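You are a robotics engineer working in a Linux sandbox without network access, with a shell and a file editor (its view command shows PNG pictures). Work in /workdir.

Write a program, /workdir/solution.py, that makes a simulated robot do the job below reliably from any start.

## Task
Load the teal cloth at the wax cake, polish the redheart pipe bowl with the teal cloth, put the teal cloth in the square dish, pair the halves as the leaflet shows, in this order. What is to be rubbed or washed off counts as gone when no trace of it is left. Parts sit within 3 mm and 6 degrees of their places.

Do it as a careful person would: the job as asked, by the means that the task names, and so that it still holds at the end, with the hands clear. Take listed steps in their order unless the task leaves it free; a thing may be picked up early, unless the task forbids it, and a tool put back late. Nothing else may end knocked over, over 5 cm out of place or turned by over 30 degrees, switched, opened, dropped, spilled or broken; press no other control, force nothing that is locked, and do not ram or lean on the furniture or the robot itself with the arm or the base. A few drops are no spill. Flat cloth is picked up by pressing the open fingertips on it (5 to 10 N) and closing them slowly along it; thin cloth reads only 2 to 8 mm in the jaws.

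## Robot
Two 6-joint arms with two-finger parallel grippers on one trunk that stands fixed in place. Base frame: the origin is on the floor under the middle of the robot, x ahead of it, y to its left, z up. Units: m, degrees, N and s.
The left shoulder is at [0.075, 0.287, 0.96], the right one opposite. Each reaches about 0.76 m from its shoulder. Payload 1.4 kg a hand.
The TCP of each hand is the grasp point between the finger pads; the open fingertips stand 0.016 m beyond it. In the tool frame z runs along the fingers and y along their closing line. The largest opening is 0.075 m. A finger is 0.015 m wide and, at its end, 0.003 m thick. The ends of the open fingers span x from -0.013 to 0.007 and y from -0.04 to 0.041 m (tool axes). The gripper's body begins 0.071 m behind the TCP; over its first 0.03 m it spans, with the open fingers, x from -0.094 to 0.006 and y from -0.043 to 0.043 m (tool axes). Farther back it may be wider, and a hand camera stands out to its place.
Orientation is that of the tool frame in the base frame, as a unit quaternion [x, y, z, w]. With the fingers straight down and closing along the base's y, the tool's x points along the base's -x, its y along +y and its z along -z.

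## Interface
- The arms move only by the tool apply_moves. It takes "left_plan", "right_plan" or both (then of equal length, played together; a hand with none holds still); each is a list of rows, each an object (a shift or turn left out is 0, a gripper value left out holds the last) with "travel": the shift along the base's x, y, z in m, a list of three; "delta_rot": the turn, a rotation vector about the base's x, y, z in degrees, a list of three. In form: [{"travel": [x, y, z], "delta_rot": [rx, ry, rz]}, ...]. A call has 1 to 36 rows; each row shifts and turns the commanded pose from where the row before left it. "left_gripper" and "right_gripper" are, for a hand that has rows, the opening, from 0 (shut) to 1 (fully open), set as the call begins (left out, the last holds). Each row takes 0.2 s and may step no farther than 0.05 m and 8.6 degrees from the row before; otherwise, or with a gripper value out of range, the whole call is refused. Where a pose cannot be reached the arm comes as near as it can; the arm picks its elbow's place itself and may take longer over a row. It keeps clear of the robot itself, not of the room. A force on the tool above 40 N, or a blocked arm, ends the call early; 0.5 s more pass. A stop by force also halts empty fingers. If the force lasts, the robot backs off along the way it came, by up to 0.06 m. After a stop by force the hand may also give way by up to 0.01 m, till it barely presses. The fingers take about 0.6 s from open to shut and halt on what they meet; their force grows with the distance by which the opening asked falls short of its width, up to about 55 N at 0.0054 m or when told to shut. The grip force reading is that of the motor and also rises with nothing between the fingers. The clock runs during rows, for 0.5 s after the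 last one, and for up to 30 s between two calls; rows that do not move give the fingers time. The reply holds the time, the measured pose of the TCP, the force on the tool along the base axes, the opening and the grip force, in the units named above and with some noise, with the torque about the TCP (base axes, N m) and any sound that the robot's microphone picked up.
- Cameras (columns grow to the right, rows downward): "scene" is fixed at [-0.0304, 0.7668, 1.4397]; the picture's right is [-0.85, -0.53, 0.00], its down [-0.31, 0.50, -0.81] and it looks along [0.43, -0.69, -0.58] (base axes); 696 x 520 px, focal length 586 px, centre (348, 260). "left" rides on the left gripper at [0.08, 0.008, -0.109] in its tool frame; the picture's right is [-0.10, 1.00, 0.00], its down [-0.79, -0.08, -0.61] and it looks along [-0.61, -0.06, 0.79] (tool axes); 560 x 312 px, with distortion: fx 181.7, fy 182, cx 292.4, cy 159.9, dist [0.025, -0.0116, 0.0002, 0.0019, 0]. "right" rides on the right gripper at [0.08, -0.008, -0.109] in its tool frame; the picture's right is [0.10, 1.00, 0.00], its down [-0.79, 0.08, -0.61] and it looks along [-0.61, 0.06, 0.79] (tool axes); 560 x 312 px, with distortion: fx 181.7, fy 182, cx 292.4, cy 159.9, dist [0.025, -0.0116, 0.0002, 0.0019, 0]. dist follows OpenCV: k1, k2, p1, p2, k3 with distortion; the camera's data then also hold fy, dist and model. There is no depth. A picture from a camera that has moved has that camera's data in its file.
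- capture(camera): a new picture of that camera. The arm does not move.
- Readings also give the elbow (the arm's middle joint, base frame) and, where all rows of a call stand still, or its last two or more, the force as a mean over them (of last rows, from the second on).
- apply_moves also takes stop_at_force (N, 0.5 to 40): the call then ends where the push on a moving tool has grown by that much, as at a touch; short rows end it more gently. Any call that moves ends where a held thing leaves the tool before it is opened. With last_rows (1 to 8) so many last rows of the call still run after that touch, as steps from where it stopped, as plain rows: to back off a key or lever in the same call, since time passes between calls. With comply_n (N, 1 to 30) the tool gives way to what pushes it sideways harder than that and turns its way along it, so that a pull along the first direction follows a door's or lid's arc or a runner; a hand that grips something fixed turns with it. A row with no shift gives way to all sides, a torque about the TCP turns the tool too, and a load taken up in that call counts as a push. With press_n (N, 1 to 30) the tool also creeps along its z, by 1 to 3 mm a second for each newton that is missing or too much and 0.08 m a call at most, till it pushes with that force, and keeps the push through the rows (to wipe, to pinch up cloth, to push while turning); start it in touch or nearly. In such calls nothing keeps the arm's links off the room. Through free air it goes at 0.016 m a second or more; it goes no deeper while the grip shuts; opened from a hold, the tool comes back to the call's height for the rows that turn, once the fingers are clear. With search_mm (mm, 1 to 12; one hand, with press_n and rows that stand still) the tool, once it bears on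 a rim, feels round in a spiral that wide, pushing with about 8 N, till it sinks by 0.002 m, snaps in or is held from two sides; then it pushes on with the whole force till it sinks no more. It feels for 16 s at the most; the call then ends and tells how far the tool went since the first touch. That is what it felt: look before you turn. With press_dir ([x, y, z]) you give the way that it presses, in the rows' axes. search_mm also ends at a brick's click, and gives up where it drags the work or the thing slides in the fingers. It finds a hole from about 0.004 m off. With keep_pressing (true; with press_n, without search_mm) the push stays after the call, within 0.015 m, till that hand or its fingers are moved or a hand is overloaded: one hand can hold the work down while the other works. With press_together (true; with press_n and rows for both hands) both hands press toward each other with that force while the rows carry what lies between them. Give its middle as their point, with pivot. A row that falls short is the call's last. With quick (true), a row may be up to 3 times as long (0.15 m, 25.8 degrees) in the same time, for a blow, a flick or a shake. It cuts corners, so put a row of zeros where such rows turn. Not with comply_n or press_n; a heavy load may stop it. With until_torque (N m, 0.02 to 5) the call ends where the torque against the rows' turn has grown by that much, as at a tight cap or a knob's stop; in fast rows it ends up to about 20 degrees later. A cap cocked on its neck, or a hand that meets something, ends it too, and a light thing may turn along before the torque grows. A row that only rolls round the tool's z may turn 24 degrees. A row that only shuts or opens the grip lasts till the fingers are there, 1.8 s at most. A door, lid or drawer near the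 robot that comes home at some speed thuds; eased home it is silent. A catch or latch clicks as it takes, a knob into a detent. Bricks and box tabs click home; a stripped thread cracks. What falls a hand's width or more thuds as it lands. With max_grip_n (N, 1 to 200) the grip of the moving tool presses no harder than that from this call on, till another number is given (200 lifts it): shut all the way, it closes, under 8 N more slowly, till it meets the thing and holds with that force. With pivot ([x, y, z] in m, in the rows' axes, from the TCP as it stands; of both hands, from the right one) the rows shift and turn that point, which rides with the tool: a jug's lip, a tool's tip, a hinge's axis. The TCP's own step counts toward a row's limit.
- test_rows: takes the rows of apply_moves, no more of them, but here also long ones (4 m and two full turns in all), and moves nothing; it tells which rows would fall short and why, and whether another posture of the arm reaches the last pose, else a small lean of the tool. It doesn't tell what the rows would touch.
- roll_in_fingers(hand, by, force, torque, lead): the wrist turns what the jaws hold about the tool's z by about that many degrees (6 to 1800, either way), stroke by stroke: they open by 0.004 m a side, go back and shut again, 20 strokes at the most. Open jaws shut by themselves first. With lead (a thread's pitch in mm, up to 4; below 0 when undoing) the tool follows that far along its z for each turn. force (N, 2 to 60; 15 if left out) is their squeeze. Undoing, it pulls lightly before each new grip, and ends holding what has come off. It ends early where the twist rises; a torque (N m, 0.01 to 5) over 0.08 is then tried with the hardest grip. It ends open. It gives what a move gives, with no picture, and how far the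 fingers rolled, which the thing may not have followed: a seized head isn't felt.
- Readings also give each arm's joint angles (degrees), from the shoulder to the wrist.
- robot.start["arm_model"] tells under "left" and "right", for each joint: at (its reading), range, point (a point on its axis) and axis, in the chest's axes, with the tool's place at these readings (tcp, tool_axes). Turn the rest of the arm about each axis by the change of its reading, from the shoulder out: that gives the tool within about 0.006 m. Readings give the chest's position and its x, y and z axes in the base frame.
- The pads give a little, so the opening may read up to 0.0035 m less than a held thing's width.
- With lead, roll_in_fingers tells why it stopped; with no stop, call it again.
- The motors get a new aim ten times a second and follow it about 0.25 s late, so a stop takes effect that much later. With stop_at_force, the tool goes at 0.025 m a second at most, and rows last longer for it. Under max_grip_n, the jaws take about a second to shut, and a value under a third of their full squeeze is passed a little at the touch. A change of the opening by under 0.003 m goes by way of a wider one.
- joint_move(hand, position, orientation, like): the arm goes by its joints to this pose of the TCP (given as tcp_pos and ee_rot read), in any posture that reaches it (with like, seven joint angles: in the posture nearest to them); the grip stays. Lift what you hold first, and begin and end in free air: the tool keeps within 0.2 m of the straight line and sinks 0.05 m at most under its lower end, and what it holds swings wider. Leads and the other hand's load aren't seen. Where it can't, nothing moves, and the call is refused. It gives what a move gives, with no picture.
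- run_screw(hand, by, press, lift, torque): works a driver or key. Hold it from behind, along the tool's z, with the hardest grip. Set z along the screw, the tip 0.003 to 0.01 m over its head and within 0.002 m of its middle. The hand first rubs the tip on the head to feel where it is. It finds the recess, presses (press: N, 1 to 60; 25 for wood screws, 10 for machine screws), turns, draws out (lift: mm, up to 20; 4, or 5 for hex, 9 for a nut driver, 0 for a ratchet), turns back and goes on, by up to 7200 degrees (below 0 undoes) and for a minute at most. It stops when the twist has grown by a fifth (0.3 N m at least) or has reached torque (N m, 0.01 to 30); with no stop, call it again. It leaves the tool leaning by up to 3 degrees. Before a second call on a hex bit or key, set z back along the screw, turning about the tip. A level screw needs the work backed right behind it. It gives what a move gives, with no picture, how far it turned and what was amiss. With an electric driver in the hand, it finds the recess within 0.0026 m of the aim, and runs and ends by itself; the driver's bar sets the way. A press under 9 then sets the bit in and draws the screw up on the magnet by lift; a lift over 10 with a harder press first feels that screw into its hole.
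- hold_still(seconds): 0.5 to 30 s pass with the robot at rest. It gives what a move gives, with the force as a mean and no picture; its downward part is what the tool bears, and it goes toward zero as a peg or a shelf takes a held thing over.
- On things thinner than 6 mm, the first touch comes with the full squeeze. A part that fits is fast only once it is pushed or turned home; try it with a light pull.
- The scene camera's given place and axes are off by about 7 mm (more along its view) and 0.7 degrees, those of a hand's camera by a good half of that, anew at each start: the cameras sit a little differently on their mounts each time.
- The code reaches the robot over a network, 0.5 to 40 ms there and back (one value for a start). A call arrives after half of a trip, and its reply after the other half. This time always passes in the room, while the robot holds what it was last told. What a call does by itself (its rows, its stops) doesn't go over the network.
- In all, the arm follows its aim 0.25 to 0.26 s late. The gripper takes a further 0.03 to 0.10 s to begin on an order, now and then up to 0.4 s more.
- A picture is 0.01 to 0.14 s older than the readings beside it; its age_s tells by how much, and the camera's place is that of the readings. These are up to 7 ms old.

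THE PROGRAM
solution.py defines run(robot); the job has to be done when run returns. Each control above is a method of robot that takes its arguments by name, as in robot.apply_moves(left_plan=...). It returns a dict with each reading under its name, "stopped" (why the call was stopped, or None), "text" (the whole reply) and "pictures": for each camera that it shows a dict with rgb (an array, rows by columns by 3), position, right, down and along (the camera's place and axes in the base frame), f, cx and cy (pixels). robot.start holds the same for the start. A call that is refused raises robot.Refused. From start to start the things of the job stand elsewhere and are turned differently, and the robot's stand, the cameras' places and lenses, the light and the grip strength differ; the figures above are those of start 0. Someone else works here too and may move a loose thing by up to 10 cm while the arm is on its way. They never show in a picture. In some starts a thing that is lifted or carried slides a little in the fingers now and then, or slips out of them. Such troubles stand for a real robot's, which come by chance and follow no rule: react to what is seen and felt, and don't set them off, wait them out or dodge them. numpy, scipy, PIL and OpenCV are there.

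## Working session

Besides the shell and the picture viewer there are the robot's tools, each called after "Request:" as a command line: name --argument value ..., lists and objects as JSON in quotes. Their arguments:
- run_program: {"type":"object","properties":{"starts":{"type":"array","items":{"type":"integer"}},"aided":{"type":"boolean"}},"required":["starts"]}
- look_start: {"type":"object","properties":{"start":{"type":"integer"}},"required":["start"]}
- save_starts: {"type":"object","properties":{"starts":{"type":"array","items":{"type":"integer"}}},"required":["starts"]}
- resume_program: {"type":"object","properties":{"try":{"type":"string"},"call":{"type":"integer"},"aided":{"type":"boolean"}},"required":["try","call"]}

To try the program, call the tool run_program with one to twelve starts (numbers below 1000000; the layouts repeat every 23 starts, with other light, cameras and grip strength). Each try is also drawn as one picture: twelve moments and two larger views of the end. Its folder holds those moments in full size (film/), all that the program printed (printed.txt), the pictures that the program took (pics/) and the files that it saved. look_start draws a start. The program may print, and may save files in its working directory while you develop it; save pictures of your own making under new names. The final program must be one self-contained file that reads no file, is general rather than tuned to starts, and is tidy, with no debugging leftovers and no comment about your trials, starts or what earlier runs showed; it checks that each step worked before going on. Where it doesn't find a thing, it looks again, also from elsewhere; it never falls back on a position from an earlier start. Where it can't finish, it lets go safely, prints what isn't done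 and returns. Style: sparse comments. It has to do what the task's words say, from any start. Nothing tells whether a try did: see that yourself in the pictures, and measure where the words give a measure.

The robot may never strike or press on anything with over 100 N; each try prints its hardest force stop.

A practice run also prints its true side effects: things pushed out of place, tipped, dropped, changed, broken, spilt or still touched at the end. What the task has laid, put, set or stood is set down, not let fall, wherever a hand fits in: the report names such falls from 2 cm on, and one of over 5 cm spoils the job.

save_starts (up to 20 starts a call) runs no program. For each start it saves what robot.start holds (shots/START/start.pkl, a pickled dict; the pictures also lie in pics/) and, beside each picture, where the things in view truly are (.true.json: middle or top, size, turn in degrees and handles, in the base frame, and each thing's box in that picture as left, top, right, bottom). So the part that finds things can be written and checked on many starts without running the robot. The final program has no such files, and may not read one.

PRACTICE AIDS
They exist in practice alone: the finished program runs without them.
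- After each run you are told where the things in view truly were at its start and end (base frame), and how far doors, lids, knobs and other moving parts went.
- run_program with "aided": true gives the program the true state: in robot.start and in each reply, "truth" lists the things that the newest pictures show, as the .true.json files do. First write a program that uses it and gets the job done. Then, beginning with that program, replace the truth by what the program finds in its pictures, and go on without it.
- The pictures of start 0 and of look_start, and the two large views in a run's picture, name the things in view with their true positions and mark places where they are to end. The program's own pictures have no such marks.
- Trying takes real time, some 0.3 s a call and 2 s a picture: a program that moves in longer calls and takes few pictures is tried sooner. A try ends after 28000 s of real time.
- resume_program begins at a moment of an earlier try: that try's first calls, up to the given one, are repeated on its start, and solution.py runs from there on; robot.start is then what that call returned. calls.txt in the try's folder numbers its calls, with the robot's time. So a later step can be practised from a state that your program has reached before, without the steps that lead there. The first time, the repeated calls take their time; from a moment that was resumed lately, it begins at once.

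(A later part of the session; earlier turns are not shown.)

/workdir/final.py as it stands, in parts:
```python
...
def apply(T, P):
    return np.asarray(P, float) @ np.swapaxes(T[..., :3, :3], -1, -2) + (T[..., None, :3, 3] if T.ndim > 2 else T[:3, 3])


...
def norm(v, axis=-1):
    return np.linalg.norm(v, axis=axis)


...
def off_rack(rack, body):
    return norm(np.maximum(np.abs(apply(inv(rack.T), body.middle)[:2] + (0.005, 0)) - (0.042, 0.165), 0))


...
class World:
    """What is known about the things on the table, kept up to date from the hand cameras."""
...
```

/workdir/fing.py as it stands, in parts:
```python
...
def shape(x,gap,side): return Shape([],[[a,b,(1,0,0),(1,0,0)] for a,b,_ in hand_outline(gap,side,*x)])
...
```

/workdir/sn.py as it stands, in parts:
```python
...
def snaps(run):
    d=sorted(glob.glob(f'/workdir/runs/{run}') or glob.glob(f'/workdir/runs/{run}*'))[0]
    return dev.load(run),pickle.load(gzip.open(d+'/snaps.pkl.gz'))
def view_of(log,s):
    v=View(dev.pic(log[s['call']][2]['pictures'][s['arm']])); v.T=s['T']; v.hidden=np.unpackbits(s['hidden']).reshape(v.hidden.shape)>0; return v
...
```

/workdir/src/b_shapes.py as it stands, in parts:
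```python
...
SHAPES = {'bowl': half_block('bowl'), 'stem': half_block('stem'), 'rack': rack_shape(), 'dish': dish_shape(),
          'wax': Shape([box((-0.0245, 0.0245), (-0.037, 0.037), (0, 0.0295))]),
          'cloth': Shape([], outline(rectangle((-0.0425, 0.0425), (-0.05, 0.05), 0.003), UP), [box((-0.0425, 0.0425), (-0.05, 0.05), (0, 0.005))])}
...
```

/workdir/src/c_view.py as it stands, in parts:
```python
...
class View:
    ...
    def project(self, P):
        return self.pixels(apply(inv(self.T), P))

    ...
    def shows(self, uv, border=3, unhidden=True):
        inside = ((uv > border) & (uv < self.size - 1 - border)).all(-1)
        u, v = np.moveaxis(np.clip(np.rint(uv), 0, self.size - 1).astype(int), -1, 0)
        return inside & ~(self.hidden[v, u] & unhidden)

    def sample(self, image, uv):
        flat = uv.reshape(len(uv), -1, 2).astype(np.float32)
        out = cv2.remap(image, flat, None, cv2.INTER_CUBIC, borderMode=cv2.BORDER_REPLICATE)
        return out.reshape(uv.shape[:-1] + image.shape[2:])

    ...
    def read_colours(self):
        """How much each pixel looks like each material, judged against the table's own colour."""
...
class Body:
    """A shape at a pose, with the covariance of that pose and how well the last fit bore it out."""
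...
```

Request:
run_program --starts '[57,64,24,37,29,48,63,67]'

```text
start 57: the program ran to its end; ended at 1158 s after 673 calls; force stops 0; side effects: none; picture: runs/035_start57/film.png
truly, at the start (base frame, m): teal cloth middle [0.505, -0.098, 0.742], its own corners [[0.458, -0.051, 0.742], [0.467, -0.15, 0.742], [0.551, -0.145, 0.742], [0.542, -0.045, 0.742]], 100% lying open; wax cake middle [0.399, -0.082, 0.755], turned 9.0 degrees; redheart pipe bowl middle [0.428, -0.39, 0.757], turned 49.0 degrees; square dish top [0.278, -0.335, 0.744], turned -92.0 degrees; boxwood pipe bowl middle [0.773, 0.238, 0.757], turned 22.0 degrees; boxwood pipe stem middle [0.397, -0.195, 0.745], turned -9.0 degrees; purpleheart pipe bowl middle [0.43, 0.245, 0.757], turned 19.0 degrees; purpleheart pipe stem middle [0.643, -0.219, 0.745], turned -14.0 degrees; holly pipe bowl middle [0.638, 0.214, 0.757], turned -38.0 degrees; holly pipe stem middle [0.553, -0.216, 0.745], turned -6.0 degrees; ebony pipe bowl middle [0.532, 0.138, 0.757], turned -151.0 degrees; ebony pipe stem middle [0.637, -0.316, 0.745], turned 0.0 degrees; redheart pipe stem middle [0.53, -0.29, 0.745], turned 4.0 degrees; square dish middle [0.278, -0.335, 0.748], turned -92.0 degrees; small drill bush middle [0.475, 0.389, 0.758], turned -90.0 degrees; small drill bush middle [0.475, 0.431, 0.758], turned -90.0 degrees
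truly, at the end (base frame, m): teal cloth middle [0.279, -0.323, 0.757], its own corners [[0.233, -0.323, 0.753], [0.244, -0.357, 0.746], [0.325, -0.336, 0.754], [0.314, -0.329, 0.745]], 44% lying open; wax cake middle [0.399, -0.082, 0.755], turned 9.0 degrees; redheart pipe bowl middle [0.635, -0.114, 0.767], turned 0.0 degrees; square dish top [0.278, -0.335, 0.744], turned -92.0 degrees; boxwood pipe bowl middle [0.635, 0.133, 0.767], turned 0.0 degrees; boxwood pipe stem middle [0.635, 0.133, 0.783], turned -1.0 degrees; purpleheart pipe bowl middle [0.635, 0.071, 0.767], turned 0.0 degrees; purpleheart pipe stem middle [0.635, 0.073, 0.784], turned 0.0 degrees; holly pipe bowl middle [0.635, 0.01, 0.767], turned 1.0 degrees; holly pipe stem middle [0.635, 0.01, 0.784], turned 0.0 degrees; ebony pipe bowl middle [0.635, -0.052, 0.767], turned 0.0 degrees; ebony pipe stem middle [0.635, -0.052, 0.784], turned -1.0 degrees; redheart pipe stem middle [0.635, -0.114, 0.783], turned 0.0 degrees; square dish middle [0.278, -0.335, 0.748], turned -92.0 degrees; small drill bush middle [0.475, 0.389, 0.758], turned -90.0 degrees; small drill bush middle [0.475, 0.431, 0.758], turned -90.0 degrees
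Setback: the redheart bowl has moved.
Setback: the right arm was stopped: stopped in row 9 (right hand): the held thing left the tool; the commanded pose is now the measured one.
Setback: the boxwood bowl has moved.
Done.

start 64: the program ran to its end; ended at 905 s after 544 calls; force stops 0; side effects: none; picture: runs/035_start64/film.png
truly, at the start (base frame, m): teal cloth middle [0.455, -0.048, 0.742], its own corners [[0.408, -0.001, 0.742], [0.417, -0.1, 0.742], [0.501, -0.094, 0.742], [0.492, 0.005, 0.742]], 100% lying open; wax cake middle [0.363, -0.099, 0.755], turned -70.0 degrees; redheart pipe bowl middle [0.345, -0.182, 0.757], turned 86.0 degrees; square dish top [0.31, -0.319, 0.744], turned -107.0 degrees; boxwood pipe bowl middle [0.505, 0.219, 0.757], turned -38.0 degrees; boxwood pipe stem middle [0.438, -0.279, 0.745], turned -3.0 degrees; purpleheart pipe bowl middle [0.272, 0.257, 0.757], turned -166.0 degrees; purpleheart pipe stem middle [0.647, -0.091, 0.745], turned -3.0 degrees; holly pipe bowl middle [0.603, 0.263, 0.757], turned -88.0 degrees; holly pipe stem middle [0.454, -0.155, 0.745], turned 20.0 degrees; ebony pipe bowl middle [0.405, 0.222, 0.757], turned -83.0 degrees; ebony pipe stem middle [0.672, -0.209, 0.745], turned -18.0 degrees; redheart pipe stem middle [0.552, -0.228, 0.745], turned -8.0 degrees; square dish middle [0.31, -0.319, 0.748], turned -107.0 degrees; small drill bush middle [0.425, 0.439, 0.758], turned -90.0 degrees; small drill bush middle [0.465, 0.439, 0.758], turned -90.0 degrees
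truly, at the end (base frame, m): teal cloth middle [0.31, -0.314, 0.756], its own corners [[0.266, -0.307, 0.753], [0.269, -0.34, 0.747], [0.351, -0.34, 0.752], [0.346, -0.323, 0.745]], 47% lying open; wax cake middle [0.363, -0.099, 0.755], turned -70.0 degrees; redheart pipe bowl middle [0.585, -0.065, 0.767], turned 0.0 degrees; square dish top [0.31, -0.319, 0.744], turned -107.0 degrees; boxwood pipe bowl middle [0.585, 0.183, 0.767], turned 0.0 degrees; boxwood pipe stem middle [0.585, 0.184, 0.784], turned 1.0 degrees; purpleheart pipe bowl middle [0.585, 0.122, 0.767], turned 0.0 degrees; purpleheart pipe stem middle [0.586, 0.122, 0.783], turned 0.0 degrees; holly pipe bowl middle [0.585, 0.059, 0.767], turned 0.0 degrees; holly pipe stem middle [0.585, 0.06, 0.784], turned 1.0 degrees; ebony pipe bowl middle [0.585, -0.002, 0.767], turned 0.0 degrees; ebony pipe stem middle [0.585, -0.002, 0.783], turned 0.0 degrees; redheart pipe stem middle [0.585, -0.064, 0.783], turned 0.0 degrees; square dish middle [0.31, -0.319, 0.748], turned -107.0 degrees; small drill bush middle [0.425, 0.439, 0.758], turned -90.0 degrees; small drill bush middle [0.425, 0.481, 0.758], turned -90.0 degrees
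Done.

start 24: the program ran to its end; ended at 944 s after 560 calls; force stops 0; side effects: none; picture: runs/035_start24/film.png
truly, at the start (base frame, m): teal cloth middle [0.505, -0.048, 0.742], its own corners [[0.458, -0.001, 0.742], [0.467, -0.1, 0.742], [0.551, -0.095, 0.742], [0.542, 0.005, 0.742]], 100% lying open; wax cake middle [0.38, -0.147, 0.755], turned -173.0 degrees; redheart pipe bowl middle [0.45, -0.378, 0.757], turned -100.0 degrees; square dish top [0.303, -0.307, 0.744], turned -101.0 degrees; boxwood pipe bowl middle [0.548, 0.155, 0.757], turned -52.0 degrees; boxwood pipe stem middle [0.559, -0.312, 0.745], turned -27.0 degrees; purpleheart pipe bowl middle [0.487, 0.338, 0.757], turned 170.0 degrees; purpleheart pipe stem middle [0.675, -0.145, 0.745], turned 10.0 degrees; holly pipe bowl middle [0.624, 0.266, 0.757], turned 96.0 degrees; holly pipe stem middle [0.461, -0.135, 0.745], turned 30.0 degrees; ebony pipe bowl middle [0.466, 0.138, 0.757], turned 35.0 degrees; ebony pipe stem middle [0.667, -0.25, 0.745], turned 9.0 degrees; redheart pipe stem middle [0.54, -0.171, 0.745], turned -43.0 degrees; square dish middle [0.303, -0.307, 0.748], turned -101.0 degrees; small drill bush middle [0.475, 0.439, 0.758], turned -90.0 degrees; small drill bush middle [0.475, 0.481, 0.758], turned -90.0 degrees
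truly, at the end (base frame, m): teal cloth middle [0.305, -0.308, 0.75], its own corners [[0.278, -0.247, 0.748], [0.256, -0.344, 0.75], [0.337, -0.361, 0.75], [0.328, -0.306, 0.745]], 87% lying open; wax cake middle [0.38, -0.147, 0.755], turned -173.0 degrees; redheart pipe bowl middle [0.635, -0.064, 0.767], turned 1.0 degrees; square dish top [0.303, -0.307, 0.744], turned -101.0 degrees; boxwood pipe bowl middle [0.635, 0.183, 0.767], turned 0.0 degrees; boxwood pipe stem middle [0.636, 0.183, 0.783], turned 0.0 degrees; purpleheart pipe bowl middle [0.635, 0.122, 0.767], turned 0.0 degrees; purpleheart pipe stem middle [0.635, 0.121, 0.783], turned 0.0 degrees; holly pipe bowl middle [0.635, 0.059, 0.767], turned 0.0 degrees; holly pipe stem middle [0.635, 0.06, 0.784], turned 0.0 degrees; ebony pipe bowl middle [0.635, -0.002, 0.767], turned 0.0 degrees; ebony pipe stem middle [0.634, -0.002, 0.784], turned 1.0 degrees; redheart pipe stem middle [0.635, -0.065, 0.783], turned 0.0 degrees; square dish middle [0.303, -0.307, 0.748], turned -101.0 degrees; small drill bush middle [0.475, 0.439, 0.758], turned -90.0 degrees; small drill bush middle [0.475, 0.481, 0.758], turned -90.0 degrees
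Done.

start 37: the program ran to its end; ended at 885 s after 557 calls; force stops 0; side effects: none; picture: runs/035_start37/film.png
truly, at the start (base frame, m): teal cloth middle [0.455, -0.148, 0.742], its own corners [[0.408, -0.101, 0.742], [0.417, -0.2, 0.742], [0.501, -0.194, 0.742], [0.492, -0.095, 0.742]], 100% lying open; wax cake middle [0.329, -0.226, 0.755], turned 111.0 degrees; redheart pipe bowl middle [0.467, -0.452, 0.757], turned -93.0 degrees; square dish top [0.255, -0.343, 0.744], turned -89.0 degrees; boxwood pipe bowl middle [0.456, 0.221, 0.757], turned -178.0 degrees; boxwood pipe stem middle [0.408, -0.314, 0.745], turned -12.0 degrees; purpleheart pipe bowl middle [0.278, 0.206, 0.757], turned -26.0 degrees; purpleheart pipe stem middle [0.602, -0.244, 0.745], turned -4.0 degrees; holly pipe bowl middle [0.647, 0.169, 0.757], turned -128.0 degrees; holly pipe stem middle [0.493, -0.264, 0.745], turned 45.0 degrees; ebony pipe bowl middle [0.296, 0.055, 0.757], turned -23.0 degrees; ebony pipe stem middle [0.616, -0.366, 0.745], turned 10.0 degrees; redheart pipe stem middle [0.512, -0.336, 0.745], turned 15.0 degrees; square dish middle [0.255, -0.343, 0.748], turned -89.0 degrees; small drill bush middle [0.425, 0.339, 0.758], turned -90.0 degrees; small drill bush middle [0.465, 0.339, 0.758], turned -90.0 degrees
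truly, at the end (base frame, m): teal cloth middle [0.257, -0.344, 0.756], its own corners [[0.213, -0.342, 0.746], [0.23, -0.39, 0.746], [0.302, -0.359, 0.756], [0.293, -0.317, 0.746]], 61% lying open; wax cake middle [0.363, -0.155, 0.755], turned 108.0 degrees; redheart pipe bowl middle [0.585, -0.164, 0.767], turned 0.0 degrees; square dish top [0.255, -0.343, 0.744], turned -89.0 degrees; boxwood pipe bowl middle [0.585, 0.084, 0.767], turned 0.0 degrees; boxwood pipe stem middle [0.585, 0.084, 0.783], turned 0.0 degrees; purpleheart pipe bowl middle [0.585, 0.022, 0.767], turned 0.0 degrees; purpleheart pipe stem middle [0.585, 0.022, 0.784], turned 0.0 degrees; holly pipe bowl middle [0.585, -0.04, 0.767], turned 0.0 degrees; holly pipe stem middle [0.585, -0.04, 0.783], turned 0.0 degrees; ebony pipe bowl middle [0.585, -0.102, 0.767], turned 0.0 degrees; ebony pipe stem middle [0.585, -0.1, 0.783], turned 0.0 degrees; redheart pipe stem middle [0.585, -0.164, 0.783], turned 1.0 degrees; square dish middle [0.255, -0.343, 0.748], turned -89.0 degrees; small drill bush middle [0.425, 0.381, 0.758], turned -90.0 degrees; small drill bush middle [0.425, 0.339, 0.758], turned -90.0 degrees
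Done.

start 29: the program ran to its end; ended at 926 s after 580 calls; force stops 0; side effects: none; picture: runs/035_start29/film.png
truly, at the start (base frame, m): teal cloth middle [0.505, -0.148, 0.742], its own corners [[0.458, -0.101, 0.742], [0.467, -0.2, 0.742], [0.551, -0.195, 0.742], [0.542, -0.095, 0.742]], 100% lying open; wax cake middle [0.464, -0.251, 0.755], turned -80.0 degrees; redheart pipe bowl middle [0.459, -0.43, 0.757], turned -40.0 degrees; square dish top [0.316, -0.407, 0.744], turned -88.0 degrees; boxwood pipe bowl middle [0.51, 0.054, 0.757], turned 12.0 degrees; boxwood pipe stem middle [0.355, -0.228, 0.745], turned -12.0 degrees; purpleheart pipe bowl middle [0.548, 0.271, 0.757], turned -60.0 degrees; purpleheart pipe stem middle [0.648, -0.276, 0.745], turned 15.0 degrees; holly pipe bowl middle [0.711, 0.235, 0.757], turned -70.0 degrees; holly pipe stem middle [0.576, -0.238, 0.745], turned -5.0 degrees; ebony pipe bowl middle [0.474, 0.134, 0.757], turned -96.0 degrees; ebony pipe stem middle [0.697, -0.371, 0.745], turned -21.0 degrees; redheart pipe stem middle [0.533, -0.346, 0.745], turned -17.0 degrees; square dish middle [0.316, -0.407, 0.748], turned -88.0 degrees; small drill bush middle [0.475, 0.381, 0.758], turned -90.0 degrees; small drill bush middle [0.475, 0.339, 0.758], turned -90.0 degrees
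truly, at the end (base frame, m): teal cloth middle [0.316, -0.404, 0.757], its own corners [[0.274, -0.424, 0.748], [0.282, -0.437, 0.747], [0.363, -0.421, 0.752], [0.357, -0.41, 0.747]], 47% lying open; wax cake middle [0.464, -0.251, 0.755], turned -80.0 degrees; redheart pipe bowl middle [0.635, -0.164, 0.767], turned 0.0 degrees; square dish top [0.316, -0.407, 0.744], turned -88.0 degrees; boxwood pipe bowl middle [0.635, 0.083, 0.767], turned 0.0 degrees; boxwood pipe stem middle [0.636, 0.084, 0.783], turned 0.0 degrees; purpleheart pipe bowl middle [0.635, 0.021, 0.767], turned 0.0 degrees; purpleheart pipe stem middle [0.634, 0.021, 0.784], turned 0.0 degrees; holly pipe bowl middle [0.635, -0.04, 0.767], turned 0.0 degrees; holly pipe stem middle [0.635, -0.041, 0.783], turned 0.0 degrees; ebony pipe bowl middle [0.635, -0.102, 0.767], turned 0.0 degrees; ebony pipe stem middle [0.635, -0.103, 0.784], turned 0.0 degrees; redheart pipe stem middle [0.635, -0.164, 0.783], turned 0.0 degrees; square dish middle [0.316, -0.407, 0.748], turned -88.0 degrees; small drill bush middle [0.475, 0.381, 0.758], turned -90.0 degrees; small drill bush middle [0.475, 0.339, 0.758], turned -90.0 degrees
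Setback: the redheart bowl has moved.
Done.

start 48: the program ran to its end; ended at 889 s after 519 calls; force stops 0; side effects: none; picture: runs/035_start48/film.png
truly, at the start (base frame, m): teal cloth middle [0.505, -0.098, 0.742], its own corners [[0.458, -0.051, 0.742], [0.467, -0.15, 0.742], [0.551, -0.145, 0.742], [0.542, -0.045, 0.742]], 100% lying open; wax cake middle [0.329, -0.025, 0.755], turned 134.0 degrees; redheart pipe bowl middle [0.462, -0.429, 0.757], turned -81.0 degrees; square dish top [0.324, -0.382, 0.744], turned -88.0 degrees; boxwood pipe bowl middle [0.553, 0.222, 0.757], turned -131.0 degrees; boxwood pipe stem middle [0.438, -0.298, 0.745], turned 6.0 degrees; purpleheart pipe bowl middle [0.46, 0.268, 0.757], turned -26.0 degrees; purpleheart pipe stem middle [0.633, -0.181, 0.745], turned 16.0 degrees; holly pipe bowl middle [0.746, 0.256, 0.757], turned 11.0 degrees; holly pipe stem middle [0.507, -0.185, 0.745], turned -2.0 degrees; ebony pipe bowl middle [0.47, 0.048, 0.757], turned 66.0 degrees; ebony pipe stem middle [0.685, -0.301, 0.745], turned -25.0 degrees; redheart pipe stem middle [0.515, -0.275, 0.745], turned 18.0 degrees; square dish middle [0.324, -0.382, 0.748], turned -88.0 degrees; small drill bush middle [0.475, 0.389, 0.758], turned -90.0 degrees; small drill bush middle [0.475, 0.431, 0.758], turned -90.0 degrees
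truly, at the end (base frame, m): teal cloth middle [0.325, -0.378, 0.751], its own corners [[0.28, -0.356, 0.746], [0.303, -0.434, 0.747], [0.373, -0.398, 0.759], [0.357, -0.331, 0.745]], 83% lying open; wax cake middle [0.329, -0.025, 0.755], turned 134.0 degrees; redheart pipe bowl middle [0.635, -0.114, 0.767], turned 0.0 degrees; square dish top [0.324, -0.382, 0.744], turned -88.0 degrees; boxwood pipe bowl middle [0.635, 0.134, 0.767], turned 0.0 degrees; boxwood pipe stem middle [0.636, 0.134, 0.783], turned 0.0 degrees; purpleheart pipe bowl middle [0.635, 0.071, 0.767], turned 0.0 degrees; purpleheart pipe stem middle [0.635, 0.073, 0.784], turned 0.0 degrees; holly pipe bowl middle [0.635, 0.009, 0.767], turned 0.0 degrees; holly pipe stem middle [0.634, 0.01, 0.784], turned 0.0 degrees; ebony pipe bowl middle [0.635, -0.052, 0.767], turned 1.0 degrees; ebony pipe stem middle [0.634, -0.053, 0.784], turned -1.0 degrees; redheart pipe stem middle [0.635, -0.115, 0.783], turned 0.0 degrees; square dish middle [0.324, -0.382, 0.748], turned -88.0 degrees; small drill bush middle [0.475, 0.389, 0.758], turned -90.0 degrees; small drill bush middle [0.475, 0.431, 0.758], turned -90.0 degrees
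Done.

start 63: the program ran to its end; ended at 909 s after 527 calls; force stops 0; side effects: none; picture: runs/035_start63/film.png
truly, at the start (base frame, m): teal cloth middle [0.455, -0.048, 0.742], its own corners [[0.408, -0.001, 0.742], [0.417, -0.1, 0.742], [0.501, -0.094, 0.742], [0.492, 0.005, 0.742]], 100% lying open; wax cake middle [0.298, -0.135, 0.755], turned -29.0 degrees; redheart pipe bowl middle [0.553, -0.347, 0.757], turned -63.0 degrees; square dish top [0.283, -0.323, 0.744], turned 93.0 degrees; boxwood pipe bowl middle [0.476, 0.131, 0.757], turned 111.0 degrees; boxwood pipe stem middle [0.384, -0.216, 0.745], turned 13.0 degrees; purpleheart pipe bowl middle [0.298, 0.344, 0.757], turned -100.0 degrees; purpleheart pipe stem middle [0.615, -0.133, 0.745], turned -10.0 degrees; holly pipe bowl middle [0.585, 0.368, 0.757], turned -27.0 degrees; holly pipe stem middle [0.446, -0.13, 0.745], turned 14.0 degrees; ebony pipe bowl middle [0.419, 0.298, 0.757], turned 147.0 degrees; ebony pipe stem middle [0.606, -0.234, 0.745], turned 25.0 degrees; redheart pipe stem middle [0.522, -0.271, 0.745], turned 10.0 degrees; small drill bush middle [0.425, 0.439, 0.758], turned -90.0 degrees; small drill bush middle [0.425, 0.481, 0.758], turned -90.0 degrees; small drill bush middle [0.465, 0.439, 0.758], turned -90.0 degrees
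truly, at the end (base frame, m): teal cloth middle [0.282, -0.313, 0.751], its own corners [[0.237, -0.334, 0.755], [0.243, -0.338, 0.76], [0.327, -0.334, 0.751], [0.319, -0.337, 0.749]], 53% lying open; wax cake middle [0.298, -0.135, 0.755], turned -29.0 degrees; redheart pipe bowl middle [0.585, -0.064, 0.767], turned 0.0 degrees; square dish top [0.283, -0.323, 0.744], turned 93.0 degrees; boxwood pipe bowl middle [0.585, 0.183, 0.767], turned 0.0 degrees; boxwood pipe stem middle [0.586, 0.183, 0.783], turned 0.0 degrees; purpleheart pipe bowl middle [0.585, 0.122, 0.767], turned 0.0 degrees; purpleheart pipe stem middle [0.585, 0.12, 0.783], turned 0.0 degrees; holly pipe bowl middle [0.585, 0.059, 0.767], turned 0.0 degrees; holly pipe stem middle [0.585, 0.06, 0.783], turned 0.0 degrees; ebony pipe bowl middle [0.585, -0.002, 0.767], turned 0.0 degrees; ebony pipe stem middle [0.586, -0.002, 0.783], turned 0.0 degrees; redheart pipe stem middle [0.585, -0.063, 0.783], turned 0.0 degrees; square dish middle [0.283, -0.323, 0.748], turned 93.0 degrees; small drill bush middle [0.425, 0.439, 0.758], turned -90.0 degrees; small drill bush middle [0.425, 0.481, 0.758], turned -90.0 degrees
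Setback: the redheart bowl has moved.
Done.

start 67: the program ran to its end; ended at 1076 s after 634 calls; force stops 0; side effects: none; picture: runs/035_start67/film.png
truly, at the start (base frame, m): teal cloth middle [0.505, -0.048, 0.742], its own corners [[0.458, -0.001, 0.742], [0.467, -0.1, 0.742], [0.551, -0.095, 0.742], [0.542, 0.005, 0.742]], 100% lying open; wax cake middle [0.371, -0.146, 0.755], turned -32.0 degrees; redheart pipe bowl middle [0.545, -0.313, 0.757], turned -172.0 degrees; square dish top [0.312, -0.307, 0.744], turned -92.0 degrees; boxwood pipe bowl middle [0.582, 0.269, 0.757], turned 171.0 degrees; boxwood pipe stem middle [0.465, -0.253, 0.745], turned 6.0 degrees; purpleheart pipe bowl middle [0.382, 0.344, 0.757], turned 99.0 degrees; purpleheart pipe stem middle [0.658, -0.135, 0.745], turned 1.0 degrees; holly pipe bowl middle [0.511, 0.381, 0.757], turned -169.0 degrees; holly pipe stem middle [0.525, -0.162, 0.745], turned 30.0 degrees; ebony pipe bowl middle [0.448, 0.108, 0.757], turned -143.0 degrees; ebony pipe stem middle [0.694, -0.26, 0.745], turned 1.0 degrees; redheart pipe stem middle [0.587, -0.243, 0.745], turned 24.0 degrees; square dish middle [0.312, -0.307, 0.748], turned -92.0 degrees; small drill bush middle [0.475, 0.439, 0.758], turned -90.0 degrees; small drill bush middle [0.515, 0.439, 0.758], turned -90.0 degrees
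truly, at the end (base frame, m): teal cloth middle [0.317, -0.305, 0.752], its own corners [[0.268, -0.267, 0.751], [0.288, -0.359, 0.746], [0.362, -0.337, 0.762], [0.351, -0.267, 0.746]], 85% lying open; wax cake middle [0.371, -0.146, 0.755], turned -32.0 degrees; redheart pipe bowl middle [0.635, -0.065, 0.767], turned 0.0 degrees; square dish top [0.312, -0.307, 0.744], turned -92.0 degrees; boxwood pipe bowl middle [0.636, 0.184, 0.767], turned 0.0 degrees; boxwood pipe stem middle [0.635, 0.184, 0.784], turned -1.0 degrees; purpleheart pipe bowl middle [0.635, 0.122, 0.767], turned 0.0 degrees; purpleheart pipe stem middle [0.636, 0.122, 0.783], turned 0.0 degrees; holly pipe bowl middle [0.635, 0.059, 0.767], turned 0.0 degrees; holly pipe stem middle [0.636, 0.059, 0.783], turned 0.0 degrees; ebony pipe bowl middle [0.635, -0.002, 0.767], turned 0.0 degrees; ebony pipe stem middle [0.634, -0.003, 0.784], turned 0.0 degrees; redheart pipe stem middle [0.635, -0.064, 0.784], turned 1.0 degrees; square dish middle [0.312, -0.307, 0.748], turned -92.0 degrees; small drill bush middle [0.475, 0.439, 0.758], turned -90.0 degrees; small drill bush middle [0.475, 0.481, 0.758], turned -90.0 degrees
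Setback: the holly bowl has moved.
Setback: the holly bowl has moved.
Done.
```

```bash
cd /workdir; for s in 57 64 24 37 29 48 63 67; do echo == $s; grep -E "TROUBLE|SLID|RESYNC|DRAG|recognise|cloth in dish" runs/035_start$s/trace.txt | cut -c1-150; grep " red " runs/035_start$s/trace.txt | awk '{printf "%s ", $7}'; echo; done
```

```text
== 57
151 p44 t297 cloth in dish [5.2 -5.9 2.9] 1.00 
224 p74 t414 TROUBLE the redheart bowl has moved
263 p87 t483 TROUBLE the right arm was stopped: stopped in row 9 (right hand): the held thing left the tool; the commanded pose is now the measured on
263 p87 t483 RESYNC right
278 p92 t510 recognise ebony bowl 0.87 [354.4 -109.9 756.0] [-0.3 -0.0 -1.0] -84.86 
280 p92 t527 RESYNC left
314 p104 t579 recognise ebony bowl 0.92 [397.8 33.7 763.9] [-1.0 0.0 -0.0] -167.01 
343 p116 t634 recognise ebony bowl 0.89 [489.1 1.6 754.7] [-0.0 0.0 1.0] 0.71 
373 p128 t695 TROUBLE the boxwood bowl has moved
532 p190 t937 RESYNC right
588 p210 t1018 DRAG boxwood bowl True left [-80.0 0.0 0.0] [-7.9 -5.3 27.7] [-9, 72, 53, -8, 11, 5] 
50.4 60.1 99.6 99.5 
== 64
146 p43 t290 cloth in dish [6.0 -10.4 2.9] 0.98 
51.2 48.3 101.5 100.1 
== 24
151 p44 t305 cloth in dish [4.3 -9.0 3.0] 1.00 
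556 p203 t935 RESYNC left
52.3 62.5 103.6 102.3 
== 37
140 p43 t272 cloth in dish [1.1 -7.2 3.0] 1.00 
51.9 58.0 98.0 99.1 
== 29
84 p30 t158 TROUBLE the redheart bowl has moved
161 p52 t304 cloth in dish [-0.4 -10.5 2.8] 0.99 
368 p132 t633 RESYNC right
51.2 60.3 96.6 96.0 
== 48
186 p51 t359 cloth in dish [4.8 -6.8 2.9] 1.00 
51.1 66.8 88.7 93.8 95.4 
== 63
147 p44 t285 cloth in dish [11.2 -1.4 3.0] 1.00 
150 p45 t292 TROUBLE the redheart bowl has moved
50.3 60.3 98.6 97.3 
== 67
156 p46 t329 cloth in dish [4.7 -12.6 3.0] 0.98 
310 p108 t580 TROUBLE the holly bowl has moved
502 p175 t857 TROUBLE the holly bowl has moved
510 p179 t870 recognise holly bowl 0.91 [438.9 313.4 753.7] [-0.0 0.0 1.0] -167.50 
50.3 57.5 70.0 99.1 98.9 
```

```bash
cd /workdir; grep " red " runs/035_start48/trace.txt; grep rubbed runs/035_start48/trace.txt | tr '\n' ';'; echo; P=$(grep " red " runs/035_start48/trace.txt | awk '{printf "-%s,", substr($2,2)}'); python sn.py 035_start48 "[$P]" 5 2.4 "(230,100,360,230)"; python - <<'EOF'
from sn import *
log,S=snaps('035_start37'); last=None
for k,s in enumerate(S):
    if 'wax' in s['things']:
        p=s['things']['wax'][0][:2,3]*1e3
        if last is None or norm(p-last)>8: print(k+1,s['call'],s['arm'],p.round(),s['held'] and s['held'][0]); last=p
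EOF
grep -n "scrub" runs/035_start37/trace.txt | head -7
```

```text
94 p34 t169 red [43.9 47.9 51.1 54.6 58.1]
107 p36 t200 red [54.6 63.1 66.8 70.9 76.9]
118 p38 t225 red [66.8 80.3 88.7 100.7 109.2]
139 p41 t273 red [79.9 88.7 93.8 98.5 106.6]
172 p47 t332 red [63.9 87.2 95.4 102.4 109.1]
106 p35 t200 rubbed 285.40;117 p37 t225 rubbed 178.54;128 p39 t249 rubbed 146.25;138 p40 t273 rubbed 199.46;146 p42 t286 rubbed 49.72;153 p43 t300 rubbed 97.57;157 p44 t307 rubbed 97.57;164 p45 t319 rubbed 136.84;171 p46 t332 rubbed 181.15;
5 13 left [ 343. -212.] None
12:71 p28 t131 scrub [-23.1 0.2 2.2] 1.50 0.00 [7.4 3.6 2.6] 3.20
13:72 p28 t133 scrub [23.8 0.9 2.1] 1.20 -0.01 [-8.1 -3.5 6.4] 3.20
14:73 p28 t134 scrub [-17.5 1.8 2.2] 1.10 -0.07 [7.7 2.6 3.1] 3.20
15:74 p28 t136 scrub [17.3 2.3 2.1] 0.70 -0.20 [-7.4 -3.2 6.7] 3.20
16:75 p28 t140 scrub [-19.7 -0.1 1.9] 1.42 -0.36 [6.0 3.3 3.5] 3.20
17:76 p28 t144 scrub [21.3 0.8 1.9] 1.05 -0.35 [-7.3 -3.4 5.3] 3.20
22:95 p34 t178 scrub [-4.2 2.4 1.4] 1.70 0.00 [11.8 0.9 1.6] 3.20
```

View /workdir/v/a.jpg

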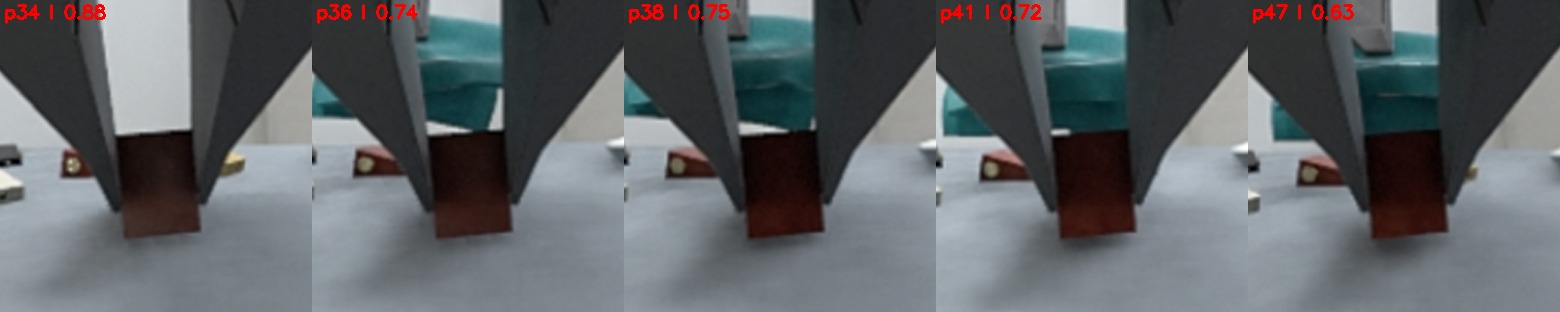

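```bash
cd /workdir; ls runs/035_start37/film; python - <<'EOF'
from sn import *
log,S=snaps('035_start37')
print([(k+1,'wax' in s['fresh'],round(s['things']['wax'][3],2)) for k,s in enumerate(S) if 'wax' in s['things']][::4])
print(len(S),[k+1 for k,s in enumerate(S) if 'wax' not in s['things']])
import glob
fs=sorted(glob.glob('runs/035_start37/film/*'))[:12]
ims=[cv2.resize(cv2.imread(f)[170:400,200:470],None,fx=1.2,fy=1.2) for f in fs]
for im,f in zip(ims,fs): cv2.putText(im,f.split('/')[-1][:14],(4,16),0,.5,(0,0,255),2)
cv2.imwrite('v/a.jpg',np.vstack([np.hstack(ims[i:i+4]) for i in (0,4,8)]))
EOF
sed -n '/p41 t273 red/,/p47 t332 red/p' runs/035_start48/trace.txt | cut -c1-100 | head -30
```

```text
00_0s.png
01_47s.png
02_75s.png
03_116s.png
04_166s.png
05_210s.png
06_295s.png
07_365s.png
08_511s.png
09_708s.png
10_788s.png
11_885s.png
[(5, True, np.float64(0.17)), (9, False, np.float64(0.58)), (13, True, np.float64(0.93)), (17, False, np.float64(0.93)), (21, False, np.float64(0.93)), (25, False, np.float64(0.93)), (29, True, np.float64(0.93)), (33, True, np.float64(0.93)), (37, True, np.float64(0.93)), (41, True, np.float64(0.93)), (45, True, np.float64(0.93)), (49, False, np.float64(0.93)), (53, False, np.float64(0.93)), (57, False, np.float64(0.93)), (61, False, np.float64(0.14)), (65, False, np.float64(0.14)), (69, False, np.float64(0.14)), (73, True, np.float64(0.69)), (77, False, np.float64(0.69)), (81, False, np.float64(0.69)), (85, False, np.float64(0.69)), (89, False, np.float64(0.69)), (93, False, np.float64(0.69)), (97, False, np.float64(0.69)), (101, False, np.float64(0.69)), (105, False, np.float64(0.69)), (109, False, np.float64(0.69)), (113, False, np.float64(0.69)), (117, False, np.float64(0.69)), (121, False, np.float64(0.69)), (125, False, np.float64(0.69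)), (129, False, np.float64(0.69)), (133, False, np.float64(0.69)), (137, False, np.float64(0.69)), (141, False, np.float64(0.69)), (145, False, np.float64(0.69)), (149, False, np.float64(0.69)), (153, False, np.float64(0.69)), (157, False, np.float64(0.69)), (161, False, np.float64(0.69)), (165, False, np.float64(0.69)), (169, False, np.float64(0.69)), (173, False, np.float64(0.69)), (177, False, np.float64(0.69)), (181, False, np.float64(0.69)), (185, False, np.float64(0.69)), (189, False, np.float64(0.69)), (193, False, np.float64(0.69)), (197, False, np.float64(0.69)), (201, False, np.float64(0.69)), (205, False, np.float64(0.69))]
205 [1, 2, 3, 4]
139 p41 t273 red [79.9 88.7 93.8 98.5 106.6]
142 p42 t279 scrub [-18.0 -3.7 -2.1] 2.58 -0.61 [11.1 -0.9 -1.9] 3.40
143 p42 t280 scrub [9.5 -2.8 -5.8] -0.61 -0.35 [-10.4 0.3 2.9] 3.40
144 p42 t282 scrub [5.3 9.9 -6.3] 1.58 -0.15 [11.7 -1.2 -3.3] 3.40
145 p42 t284 scrub [10.5 -3.4 -8.5] -0.68 -0.85 [-9.7 0.1 2.9] 3.40
146 p42 t286 rubbed 49.72
149 p43 t292 scrub [-14.9 -3.5 -2.8] 2.58 -0.61 [10.6 -0.3 -2.3] 3.40
150 p43 t294 scrub [11.0 -0.1 -6.2] -0.80 -0.36 [-10.1 0.6 3.3] 3.40
151 p43 t295 scrub [3.9 9.6 -5.8] 1.81 -0.35 [14.3 -1.1 -3.0] 3.40
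152 p43 t297 scrub [8.8 -5.6 -8.3] -0.80 -1.02 [-10.6 0.8 3.2] 3.40
153 p43 t300 rubbed 97.57
156 p44 t304 scrub [-19.0 -3.8 -2.5] 2.81 -0.63 [11.0 -1.9 -2.5] 3.40
157 p44 t307 rubbed 97.57
160 p45 t312 scrub [-14.2 -4.0 -1.9] 1.81 -0.37 [10.9 0.1 -2.6] 3.40
161 p45 t313 scrub [7.8 -4.1 -5.9] -0.77 -0.09 [-9.6 0.9 3.4] 3.40
162 p45 t315 scrub [4.8 1.1 -5.6] 1.14 0.20 [13.2 -4.8 -4.4] 3.40
163 p45 t317 scrub [9.8 -0.2 -8.3] -0.62 0.12 [-9.8 -0.4 3.6] 3.40
164 p45 t319 rubbed 136.84
167 p46 t324 scrub [-15.8 -2.8 -2.9] 2.14 0.14 [10.8 -1.6 -2.2] 3.40
168 p46 t326 scrub [8.8 -0.5 -6.4] -0.73 0.33 [-10.1 1.2 2.9] 3.40
169 p46 t328 scrub [4.7 6.0 -6.0] 1.26 0.37 [11.8 -4.2 -4.0] 3.40
170 p46 t330 scrub [10.0 -1.1 -7.7] -0.69 -0.05 [-10.4 0.8 2.7] 3.40
171 p46 t332 rubbed 181.15
172 p47 t332 red [63.9 87.2 95.4 102.4 109.1]
```

View /workdir/v/a.jpg

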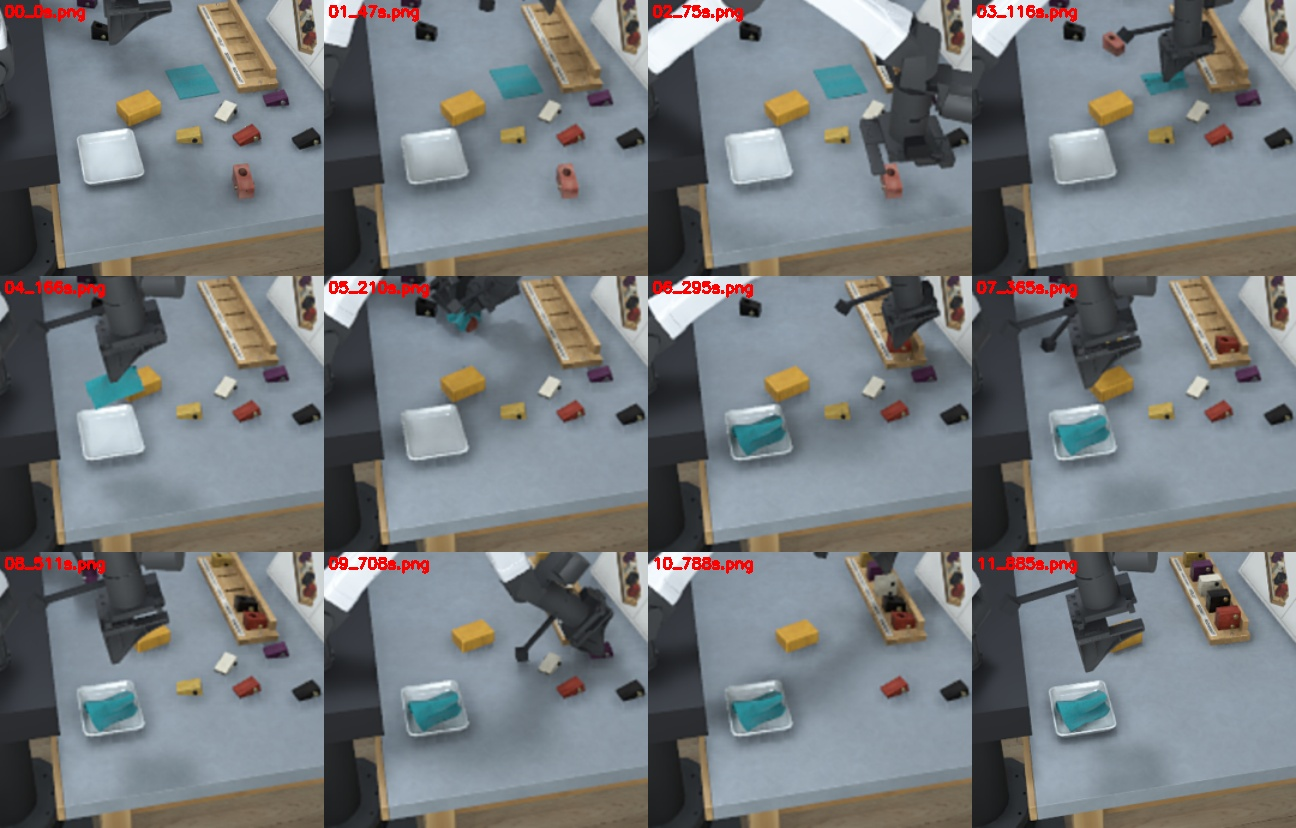

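```bash
cd /workdir; sed -n '/def read_colours/,/^    def /p' src/c_view.py; cat src/hooks.py | head -30; cat > spot.py <<'EOF'
from sn import *
import sys
out=[]
for d in sorted(glob.glob('runs/03[345]_start*')):
    run=d.split('/')[1]; log,S=snaps(run)
    for k,s in enumerate(S):
        if s['held'] and s['held'][0]!='cloth':
            T=s['held'][1]; shape=SHAPES[s['held'][0].split()[1]]; low=apply(T,shape.corners)[:,2].min()-TABLE
            if .024<low<.045 and off_rack(Body(SHAPES['rack'],s['rack']),Body(shape,T))>.005:
                v=view_of(log,s); hid=v.hidden.copy(); v.read_colours(); v.hidden=hid
                P=World.CELLS[norm(World.CELLS[:,:2]-apply(T,shape.middle)[:2])<.036]; uv=v.project(P); sh=v.shows(uv)
                c=(v.sample(v.maps['table'],uv)<.3)&sh
                out.append((int(c.sum()),int(sh.sum()),len(P),run,k+1))
out.sort(reverse=True); print(len(out),out[:14]); print(np.percentile([o[1] for o in out],[0,10,50,90]))
EOF
sed -i '1a from e_world import *' spot.py; time python spot.py
```

```text
    def read_colours(self):
        """How much each pixel looks like each material, judged against the table's own colour."""
        log = np.log(cv2.GaussianBlur(self.rgb, (0, 0), 0.6) + 6)
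        tint = np.dstack([log[..., 0] - log[..., 1], log[..., 2] - log[..., 1], log.mean(2)])
        uv = np.stack(np.meshgrid(np.arange(2, self.size[0], 5), np.arange(2, self.size[1], 5)), -1).reshape(-1, 2)
        x, y, _ = self.on_level(uv, TABLE).T
        samples = tint[uv[:, 1], uv[:, 0]]
        plain = self.shows(uv) & (norm(samples[:, :2]) < 0.3) & (samples[:, 2] > 4.1)
        near = plain & (x > 0.22) & (x < 0.7) & (y > -0.35) & (y < 0.5)
        samples = samples[near if near.sum() > 200 else plain if plain.any() else slice(None)]
        blueness = samples[:, 1] - samples[:, 0]
        self.tint = tint - np.median(samples[blueness >= np.median(blueness)], 0).astype(np.float32)
        a, b, light = np.moveaxis(self.tint, -1, 0)
        hue, vivid = np.degrees(np.arctan2(b, a)), np.hypot(a, b)

        def hued(middle, width, least):
            return ramp(np.abs(wrap(hue - middle)), width + 8, width) * ramp(vivid, 0.55 * least, least)

        self.maps = {
            'table': ramp(vivid, 0.13, 0.07) * ramp(light, -1.1, -0.8),
            'wood': hued(-64, 14, 0.4),
            'yellow': hued(-72, 7, 0.4),
            'pale': ramp(vivid, 0.36, 0.26) * ramp(0.55 * a - 0.83 * b, 0.05, 0.11) * ramp(light, -0.85, -0.6),
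            'dark': ramp(light, -0.75, -1.15) * ramp(vivid, 0.45, 0.3),
            'purple': hued(34, 22, 0.33),
            'red': hued(-18, 16, 0.36),
            'teal': hued(180, 30, 0.4)}


class Body:
    """A shape at a pose, with the covariance of that pose and how well the last fit bore it out."""

    def __init__(self, shape, T, cov=None, material=None):
"""dev-only tracing; the build strips every line that ends in '# dev'"""
import numpy as np, pickle, os
S={'rec':None,'f':None,'n':0}
def fmt(a):
    if isinstance(a,np.ndarray):
        a=a.astype(float)
        if a.shape==(6,): a=a*[1e3,1e3,1e3,1,1,1]
        return '['+' '.join(f'{x:.1f}' for x in a.ravel())+']'
    return f'{a:.2f}' if isinstance(a,(float,np.floating)) else str(a)
def trace(*a):
    r=S['rec']
    if r is None: return
    if S['f'] is None: S['f']=open('trace.txt','w')
    S['f'].write(f"{len(r.log)-1} p{S['n']} t{r.t:.0f} "+' '.join(fmt(x) for x in a)+'\n'); S['f'].flush()
def snap(w,v,arm):
    r=S['rec']
    if r is None: return
    S['n']+=1
    r.snaps.append(dict(call=len(r.log)-1,T=v.T,arm=arm.name,score=v.score,fresh=set(v.fresh),hidden=np.packbits(v.hidden),rack=w.rack.T,tool=arm.T,mount=arm.mount,
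        things={n:(b.T,b.support,b.merit,b.trust) for n,b in w.things.items()},held=arm.held and hasattr(arm.held,'rest') and (arm.held.name,arm.T@arm.held.T,arm.held.merit)))
def true(name):
    r=S['rec']; t=r and r.truth.get({'wax':'wax cake','dish':'square dish'}.get(name,name.replace(' ',' pipe ')))
    if not t: return ''
    c=np.array(r.first['teal cloth']['centre'])+(.130,.108,0)
    return f"TRUE {np.round((np.array(t['centre'])-c)*1e3-(0,0,-2),1).tolist()} {t.get('yaw')} {t.get('tilt','')}"
def which(robot):
    """dev: the layout number, from the true place of the wax"""
    import truth
    w=[t for t in robot.start['truth'] if t['name']=='wax cake' or 'bowl' in t['name'] and 'centre' in t]
    return min(range(23),key=lambda s:sum(np.abs(np.array(truth.load(s)[0].get(t['name'],t)['centre'])-t['centre']).sum() for t in w))
114 [(6, 23, 40, '035_start57', 186), (0, 42, 42, '035_start57', 109), (0, 41, 41, '035_start67', 150), (0, 41, 41, '035_start63', 156), (0, 41, 41, '035_start37', 114), (0, 41, 41, '035_start29', 185), (0, 41, 41, '035_start29', 115), (0, 41, 41, '034_start81', 170), (0, 41, 41, '034_start65', 114), (0, 41, 41, '034_start61', 101), (0, 41, 41, '033_start44', 154), (0, 41, 41, '033_start38', 93), (0, 41, 41, '033_start25', 211), (0, 41, 41, '033_start25', 188)]
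[ 9. 19. 24. 41.]
real	0m3.775s
user	0m3.515s
sys	0m0.109s
```

```bash
cd /workdir; python sn.py 035_start57 "[186,-186]" 2 1.3; grep -n -E "p18[3-9] " runs/035_start57/trace.txt | cut -c1-130
```

```text
196:515 p183 t908 reach 0.03 True 0.92 [-0.9 0.3 1.1 -0.2 0.2 0.1]
197:517 p184 t911 reach 0.00 True 0.94 [-0.1 0.2 1.4 -0.4 0.2 0.2]
198:518 p184 t914 shut 25.50
199:519 p185 t914 in hand [-1.6 0.2 -4.0 0.2 0.1 -0.4]
200:524 p187 t924 down [-12.2 -0.4 16.9 -0.1 2.8 -0.3] 15.79
201:526 p188 t927 down [-12.4 -0.3 16.8 -0.2 2.8 -0.3] 15.69
```

View /workdir/v/a.jpg

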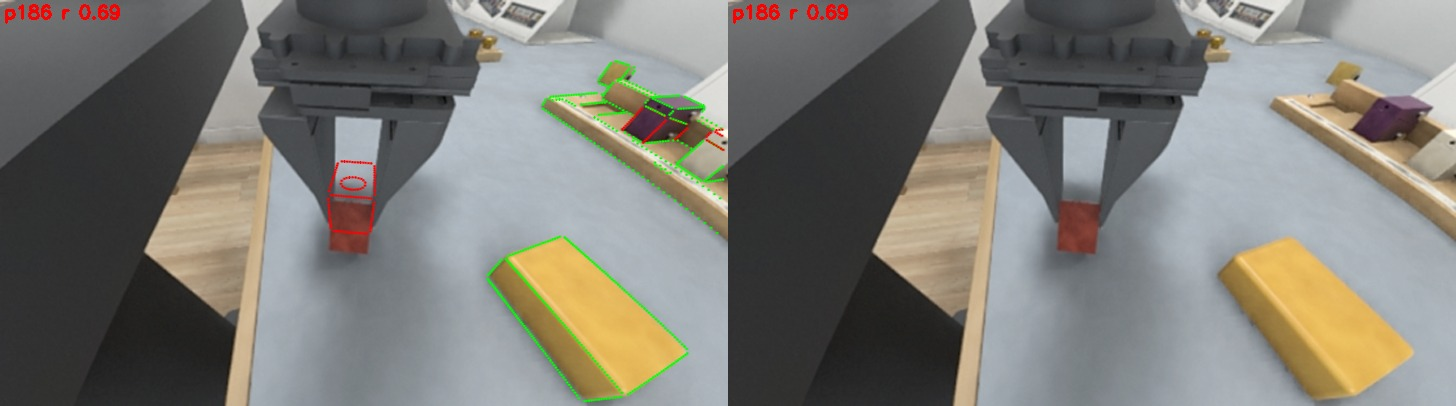

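```bash
cd /workdir; sed -n 192,216p runs/035_start57/trace.txt | cut -c1-130; python sn.py 035_start57 "[184,185,186,187,188,189]" 3 2.6 "(190,70,390,230)"; cat sl5.py | head -40
```

```text
507 p180 t889 pushed [0.2 0.4 1.2 -0.9 -3.2 -0.4] -0.26 [-0.7 0.2 -0.4]
510 p181 t894 examine holly stem [-1.8 0.5 0.2 -0.1 -0.1 -0.8] 0.54 0.54 
510 p181 t894 DONE holly stem 
510 p181 t894 LEG redheart bowl right False 22.69 tilt 4.00 gap 52.00 [290.0 0.0] 75.00
515 p183 t908 reach 0.03 True 0.92 [-0.9 0.3 1.1 -0.2 0.2 0.1]
517 p184 t911 reach 0.00 True 0.94 [-0.1 0.2 1.4 -0.4 0.2 0.2]
518 p184 t914 shut 25.50
519 p185 t914 in hand [-1.6 0.2 -4.0 0.2 0.1 -0.4]
524 p187 t924 down [-12.2 -0.4 16.9 -0.1 2.8 -0.3] 15.79
526 p188 t927 down [-12.4 -0.3 16.8 -0.2 2.8 -0.3] 15.69
531 p190 t934 LEG redheart bowl right True 12.69 tilt 45.00 gap 52.00 [647.3 -117.1] -0.11
532 p190 t937 RESYNC right
537 p192 t944 reach 0.03 True 0.98 [-2.1 2.4 -1.1 -0.2 -0.0 0.4]
540 p193 t948 reach 0.00 True 0.99 [3.0 2.2 2.9 0.4 -0.7 -1.3]
545 p193 t954 shut 25.50
546 p194 t954 in hand [-3.1 0.0 -0.5 0.8 -0.3 0.0]
551 p196 t964 over [-1.5 -0.5 -0.2 0.0 0.1 -0.1] 0.00
553 p197 t969 dipped [-12.4 0.5 3.9 0.5 6.7 -0.1] [-9.8 -3.4 5.3]
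555 p198 t974 sunk [0.9 0.2 -0.2 -0.2 -0.5 0.1] [11.7 3.0 -3.2]
558 p199 t979 examine redheart bowl [-0.5 0.2 -0.4 -0.1 0.0 -0.2] 0.83 0.83 
558 p199 t979 DONE redheart bowl 
558 p199 t979 LEG redheart stem right True 10.35 tilt 52.00 gap 52.00 [647.3 -116.9] -0.21
563 p201 t987 reach 0.03 True 0.92 [-0.7 0.1 -0.9 -0.3 0.4 0.1]
565 p202 t990 reach 0.00 True 0.80 [-2.7 -0.3 0.8 -0.3 0.4 -0.4]
568 p202 t995 shut 24.90
"""check_held on all carry pictures"""
from sn import *
import e_world, types
from e_world import *
D=pickle.load(open('v/carry.pkl','rb'))
def setup(d):
    v=View(d['pic']); v.T=d['tool']@d['mount']; v.hidden=v.cover([apply(d['tool'],p) for p in hand_pieces(d['gap'])],2); v.read_colours()
    shape,mat=describe(d['name']); held=Body(shape,d['T'].copy(),material=mat); held.name=d['name']
    arm=types.SimpleNamespace(T=d['tool'],held=held); w=types.SimpleNamespace(rack=Body(SHAPES['rack'],d['rack'],material='wood'))
    return v,arm,w
if __name__=='__main__':
    msgs=[]; e_world.trace=lambda *a: msgs.append(a); ims=[]
    for i,d in enumerate(D):
        v,arm,w=setup(d); msgs.clear(); World.check_held(w,v,arm)
        if msgs:
            mv=(apply(arm.T@arm.held.T,arm.held.shape.middle)-apply(arm.T@d['T'],arm.held.shape.middle))*1e3
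            print(i,d['run'],d['p'],d['n'],d['name'],np.round(mv,1),'pitch',round(msgs[0][1][4],1),np.round(msgs[0][2:],2))
            v.hidden[:]=False; B=[arm.held.moved(arm.T@arm.held.T)]; B[0].support=1
            im=draw(v,B,1.5,(230,80,363,215),B,mask=False); cv2.putText(im,f"{i}",(4,18),0,.6,(0,0,255),2); ims.append(im)
    if ims: save(ims,8)
    for run,p0,ps in (('033_start38',174,range(175,211)),('033_start43',146,range(147,158))):
        log,S=snaps(run); d0=[d for d in D if d['run']==run and d['p']==p0+1][0]
        for p in ps:
            s=S[p-1]; d=dict(d0,tool=s['tool'],pic=dev.pic(log[s['call']][2]['pictures'][s['arm']]))
            v,arm,w=setup(d); e_world.trace=lambda *a: print(run,p,np.round(a[1]*[1e3,1e3,1e3,1,1,1],1),np.round(a[2:],2)); World.check_held(w,v,arm)
```

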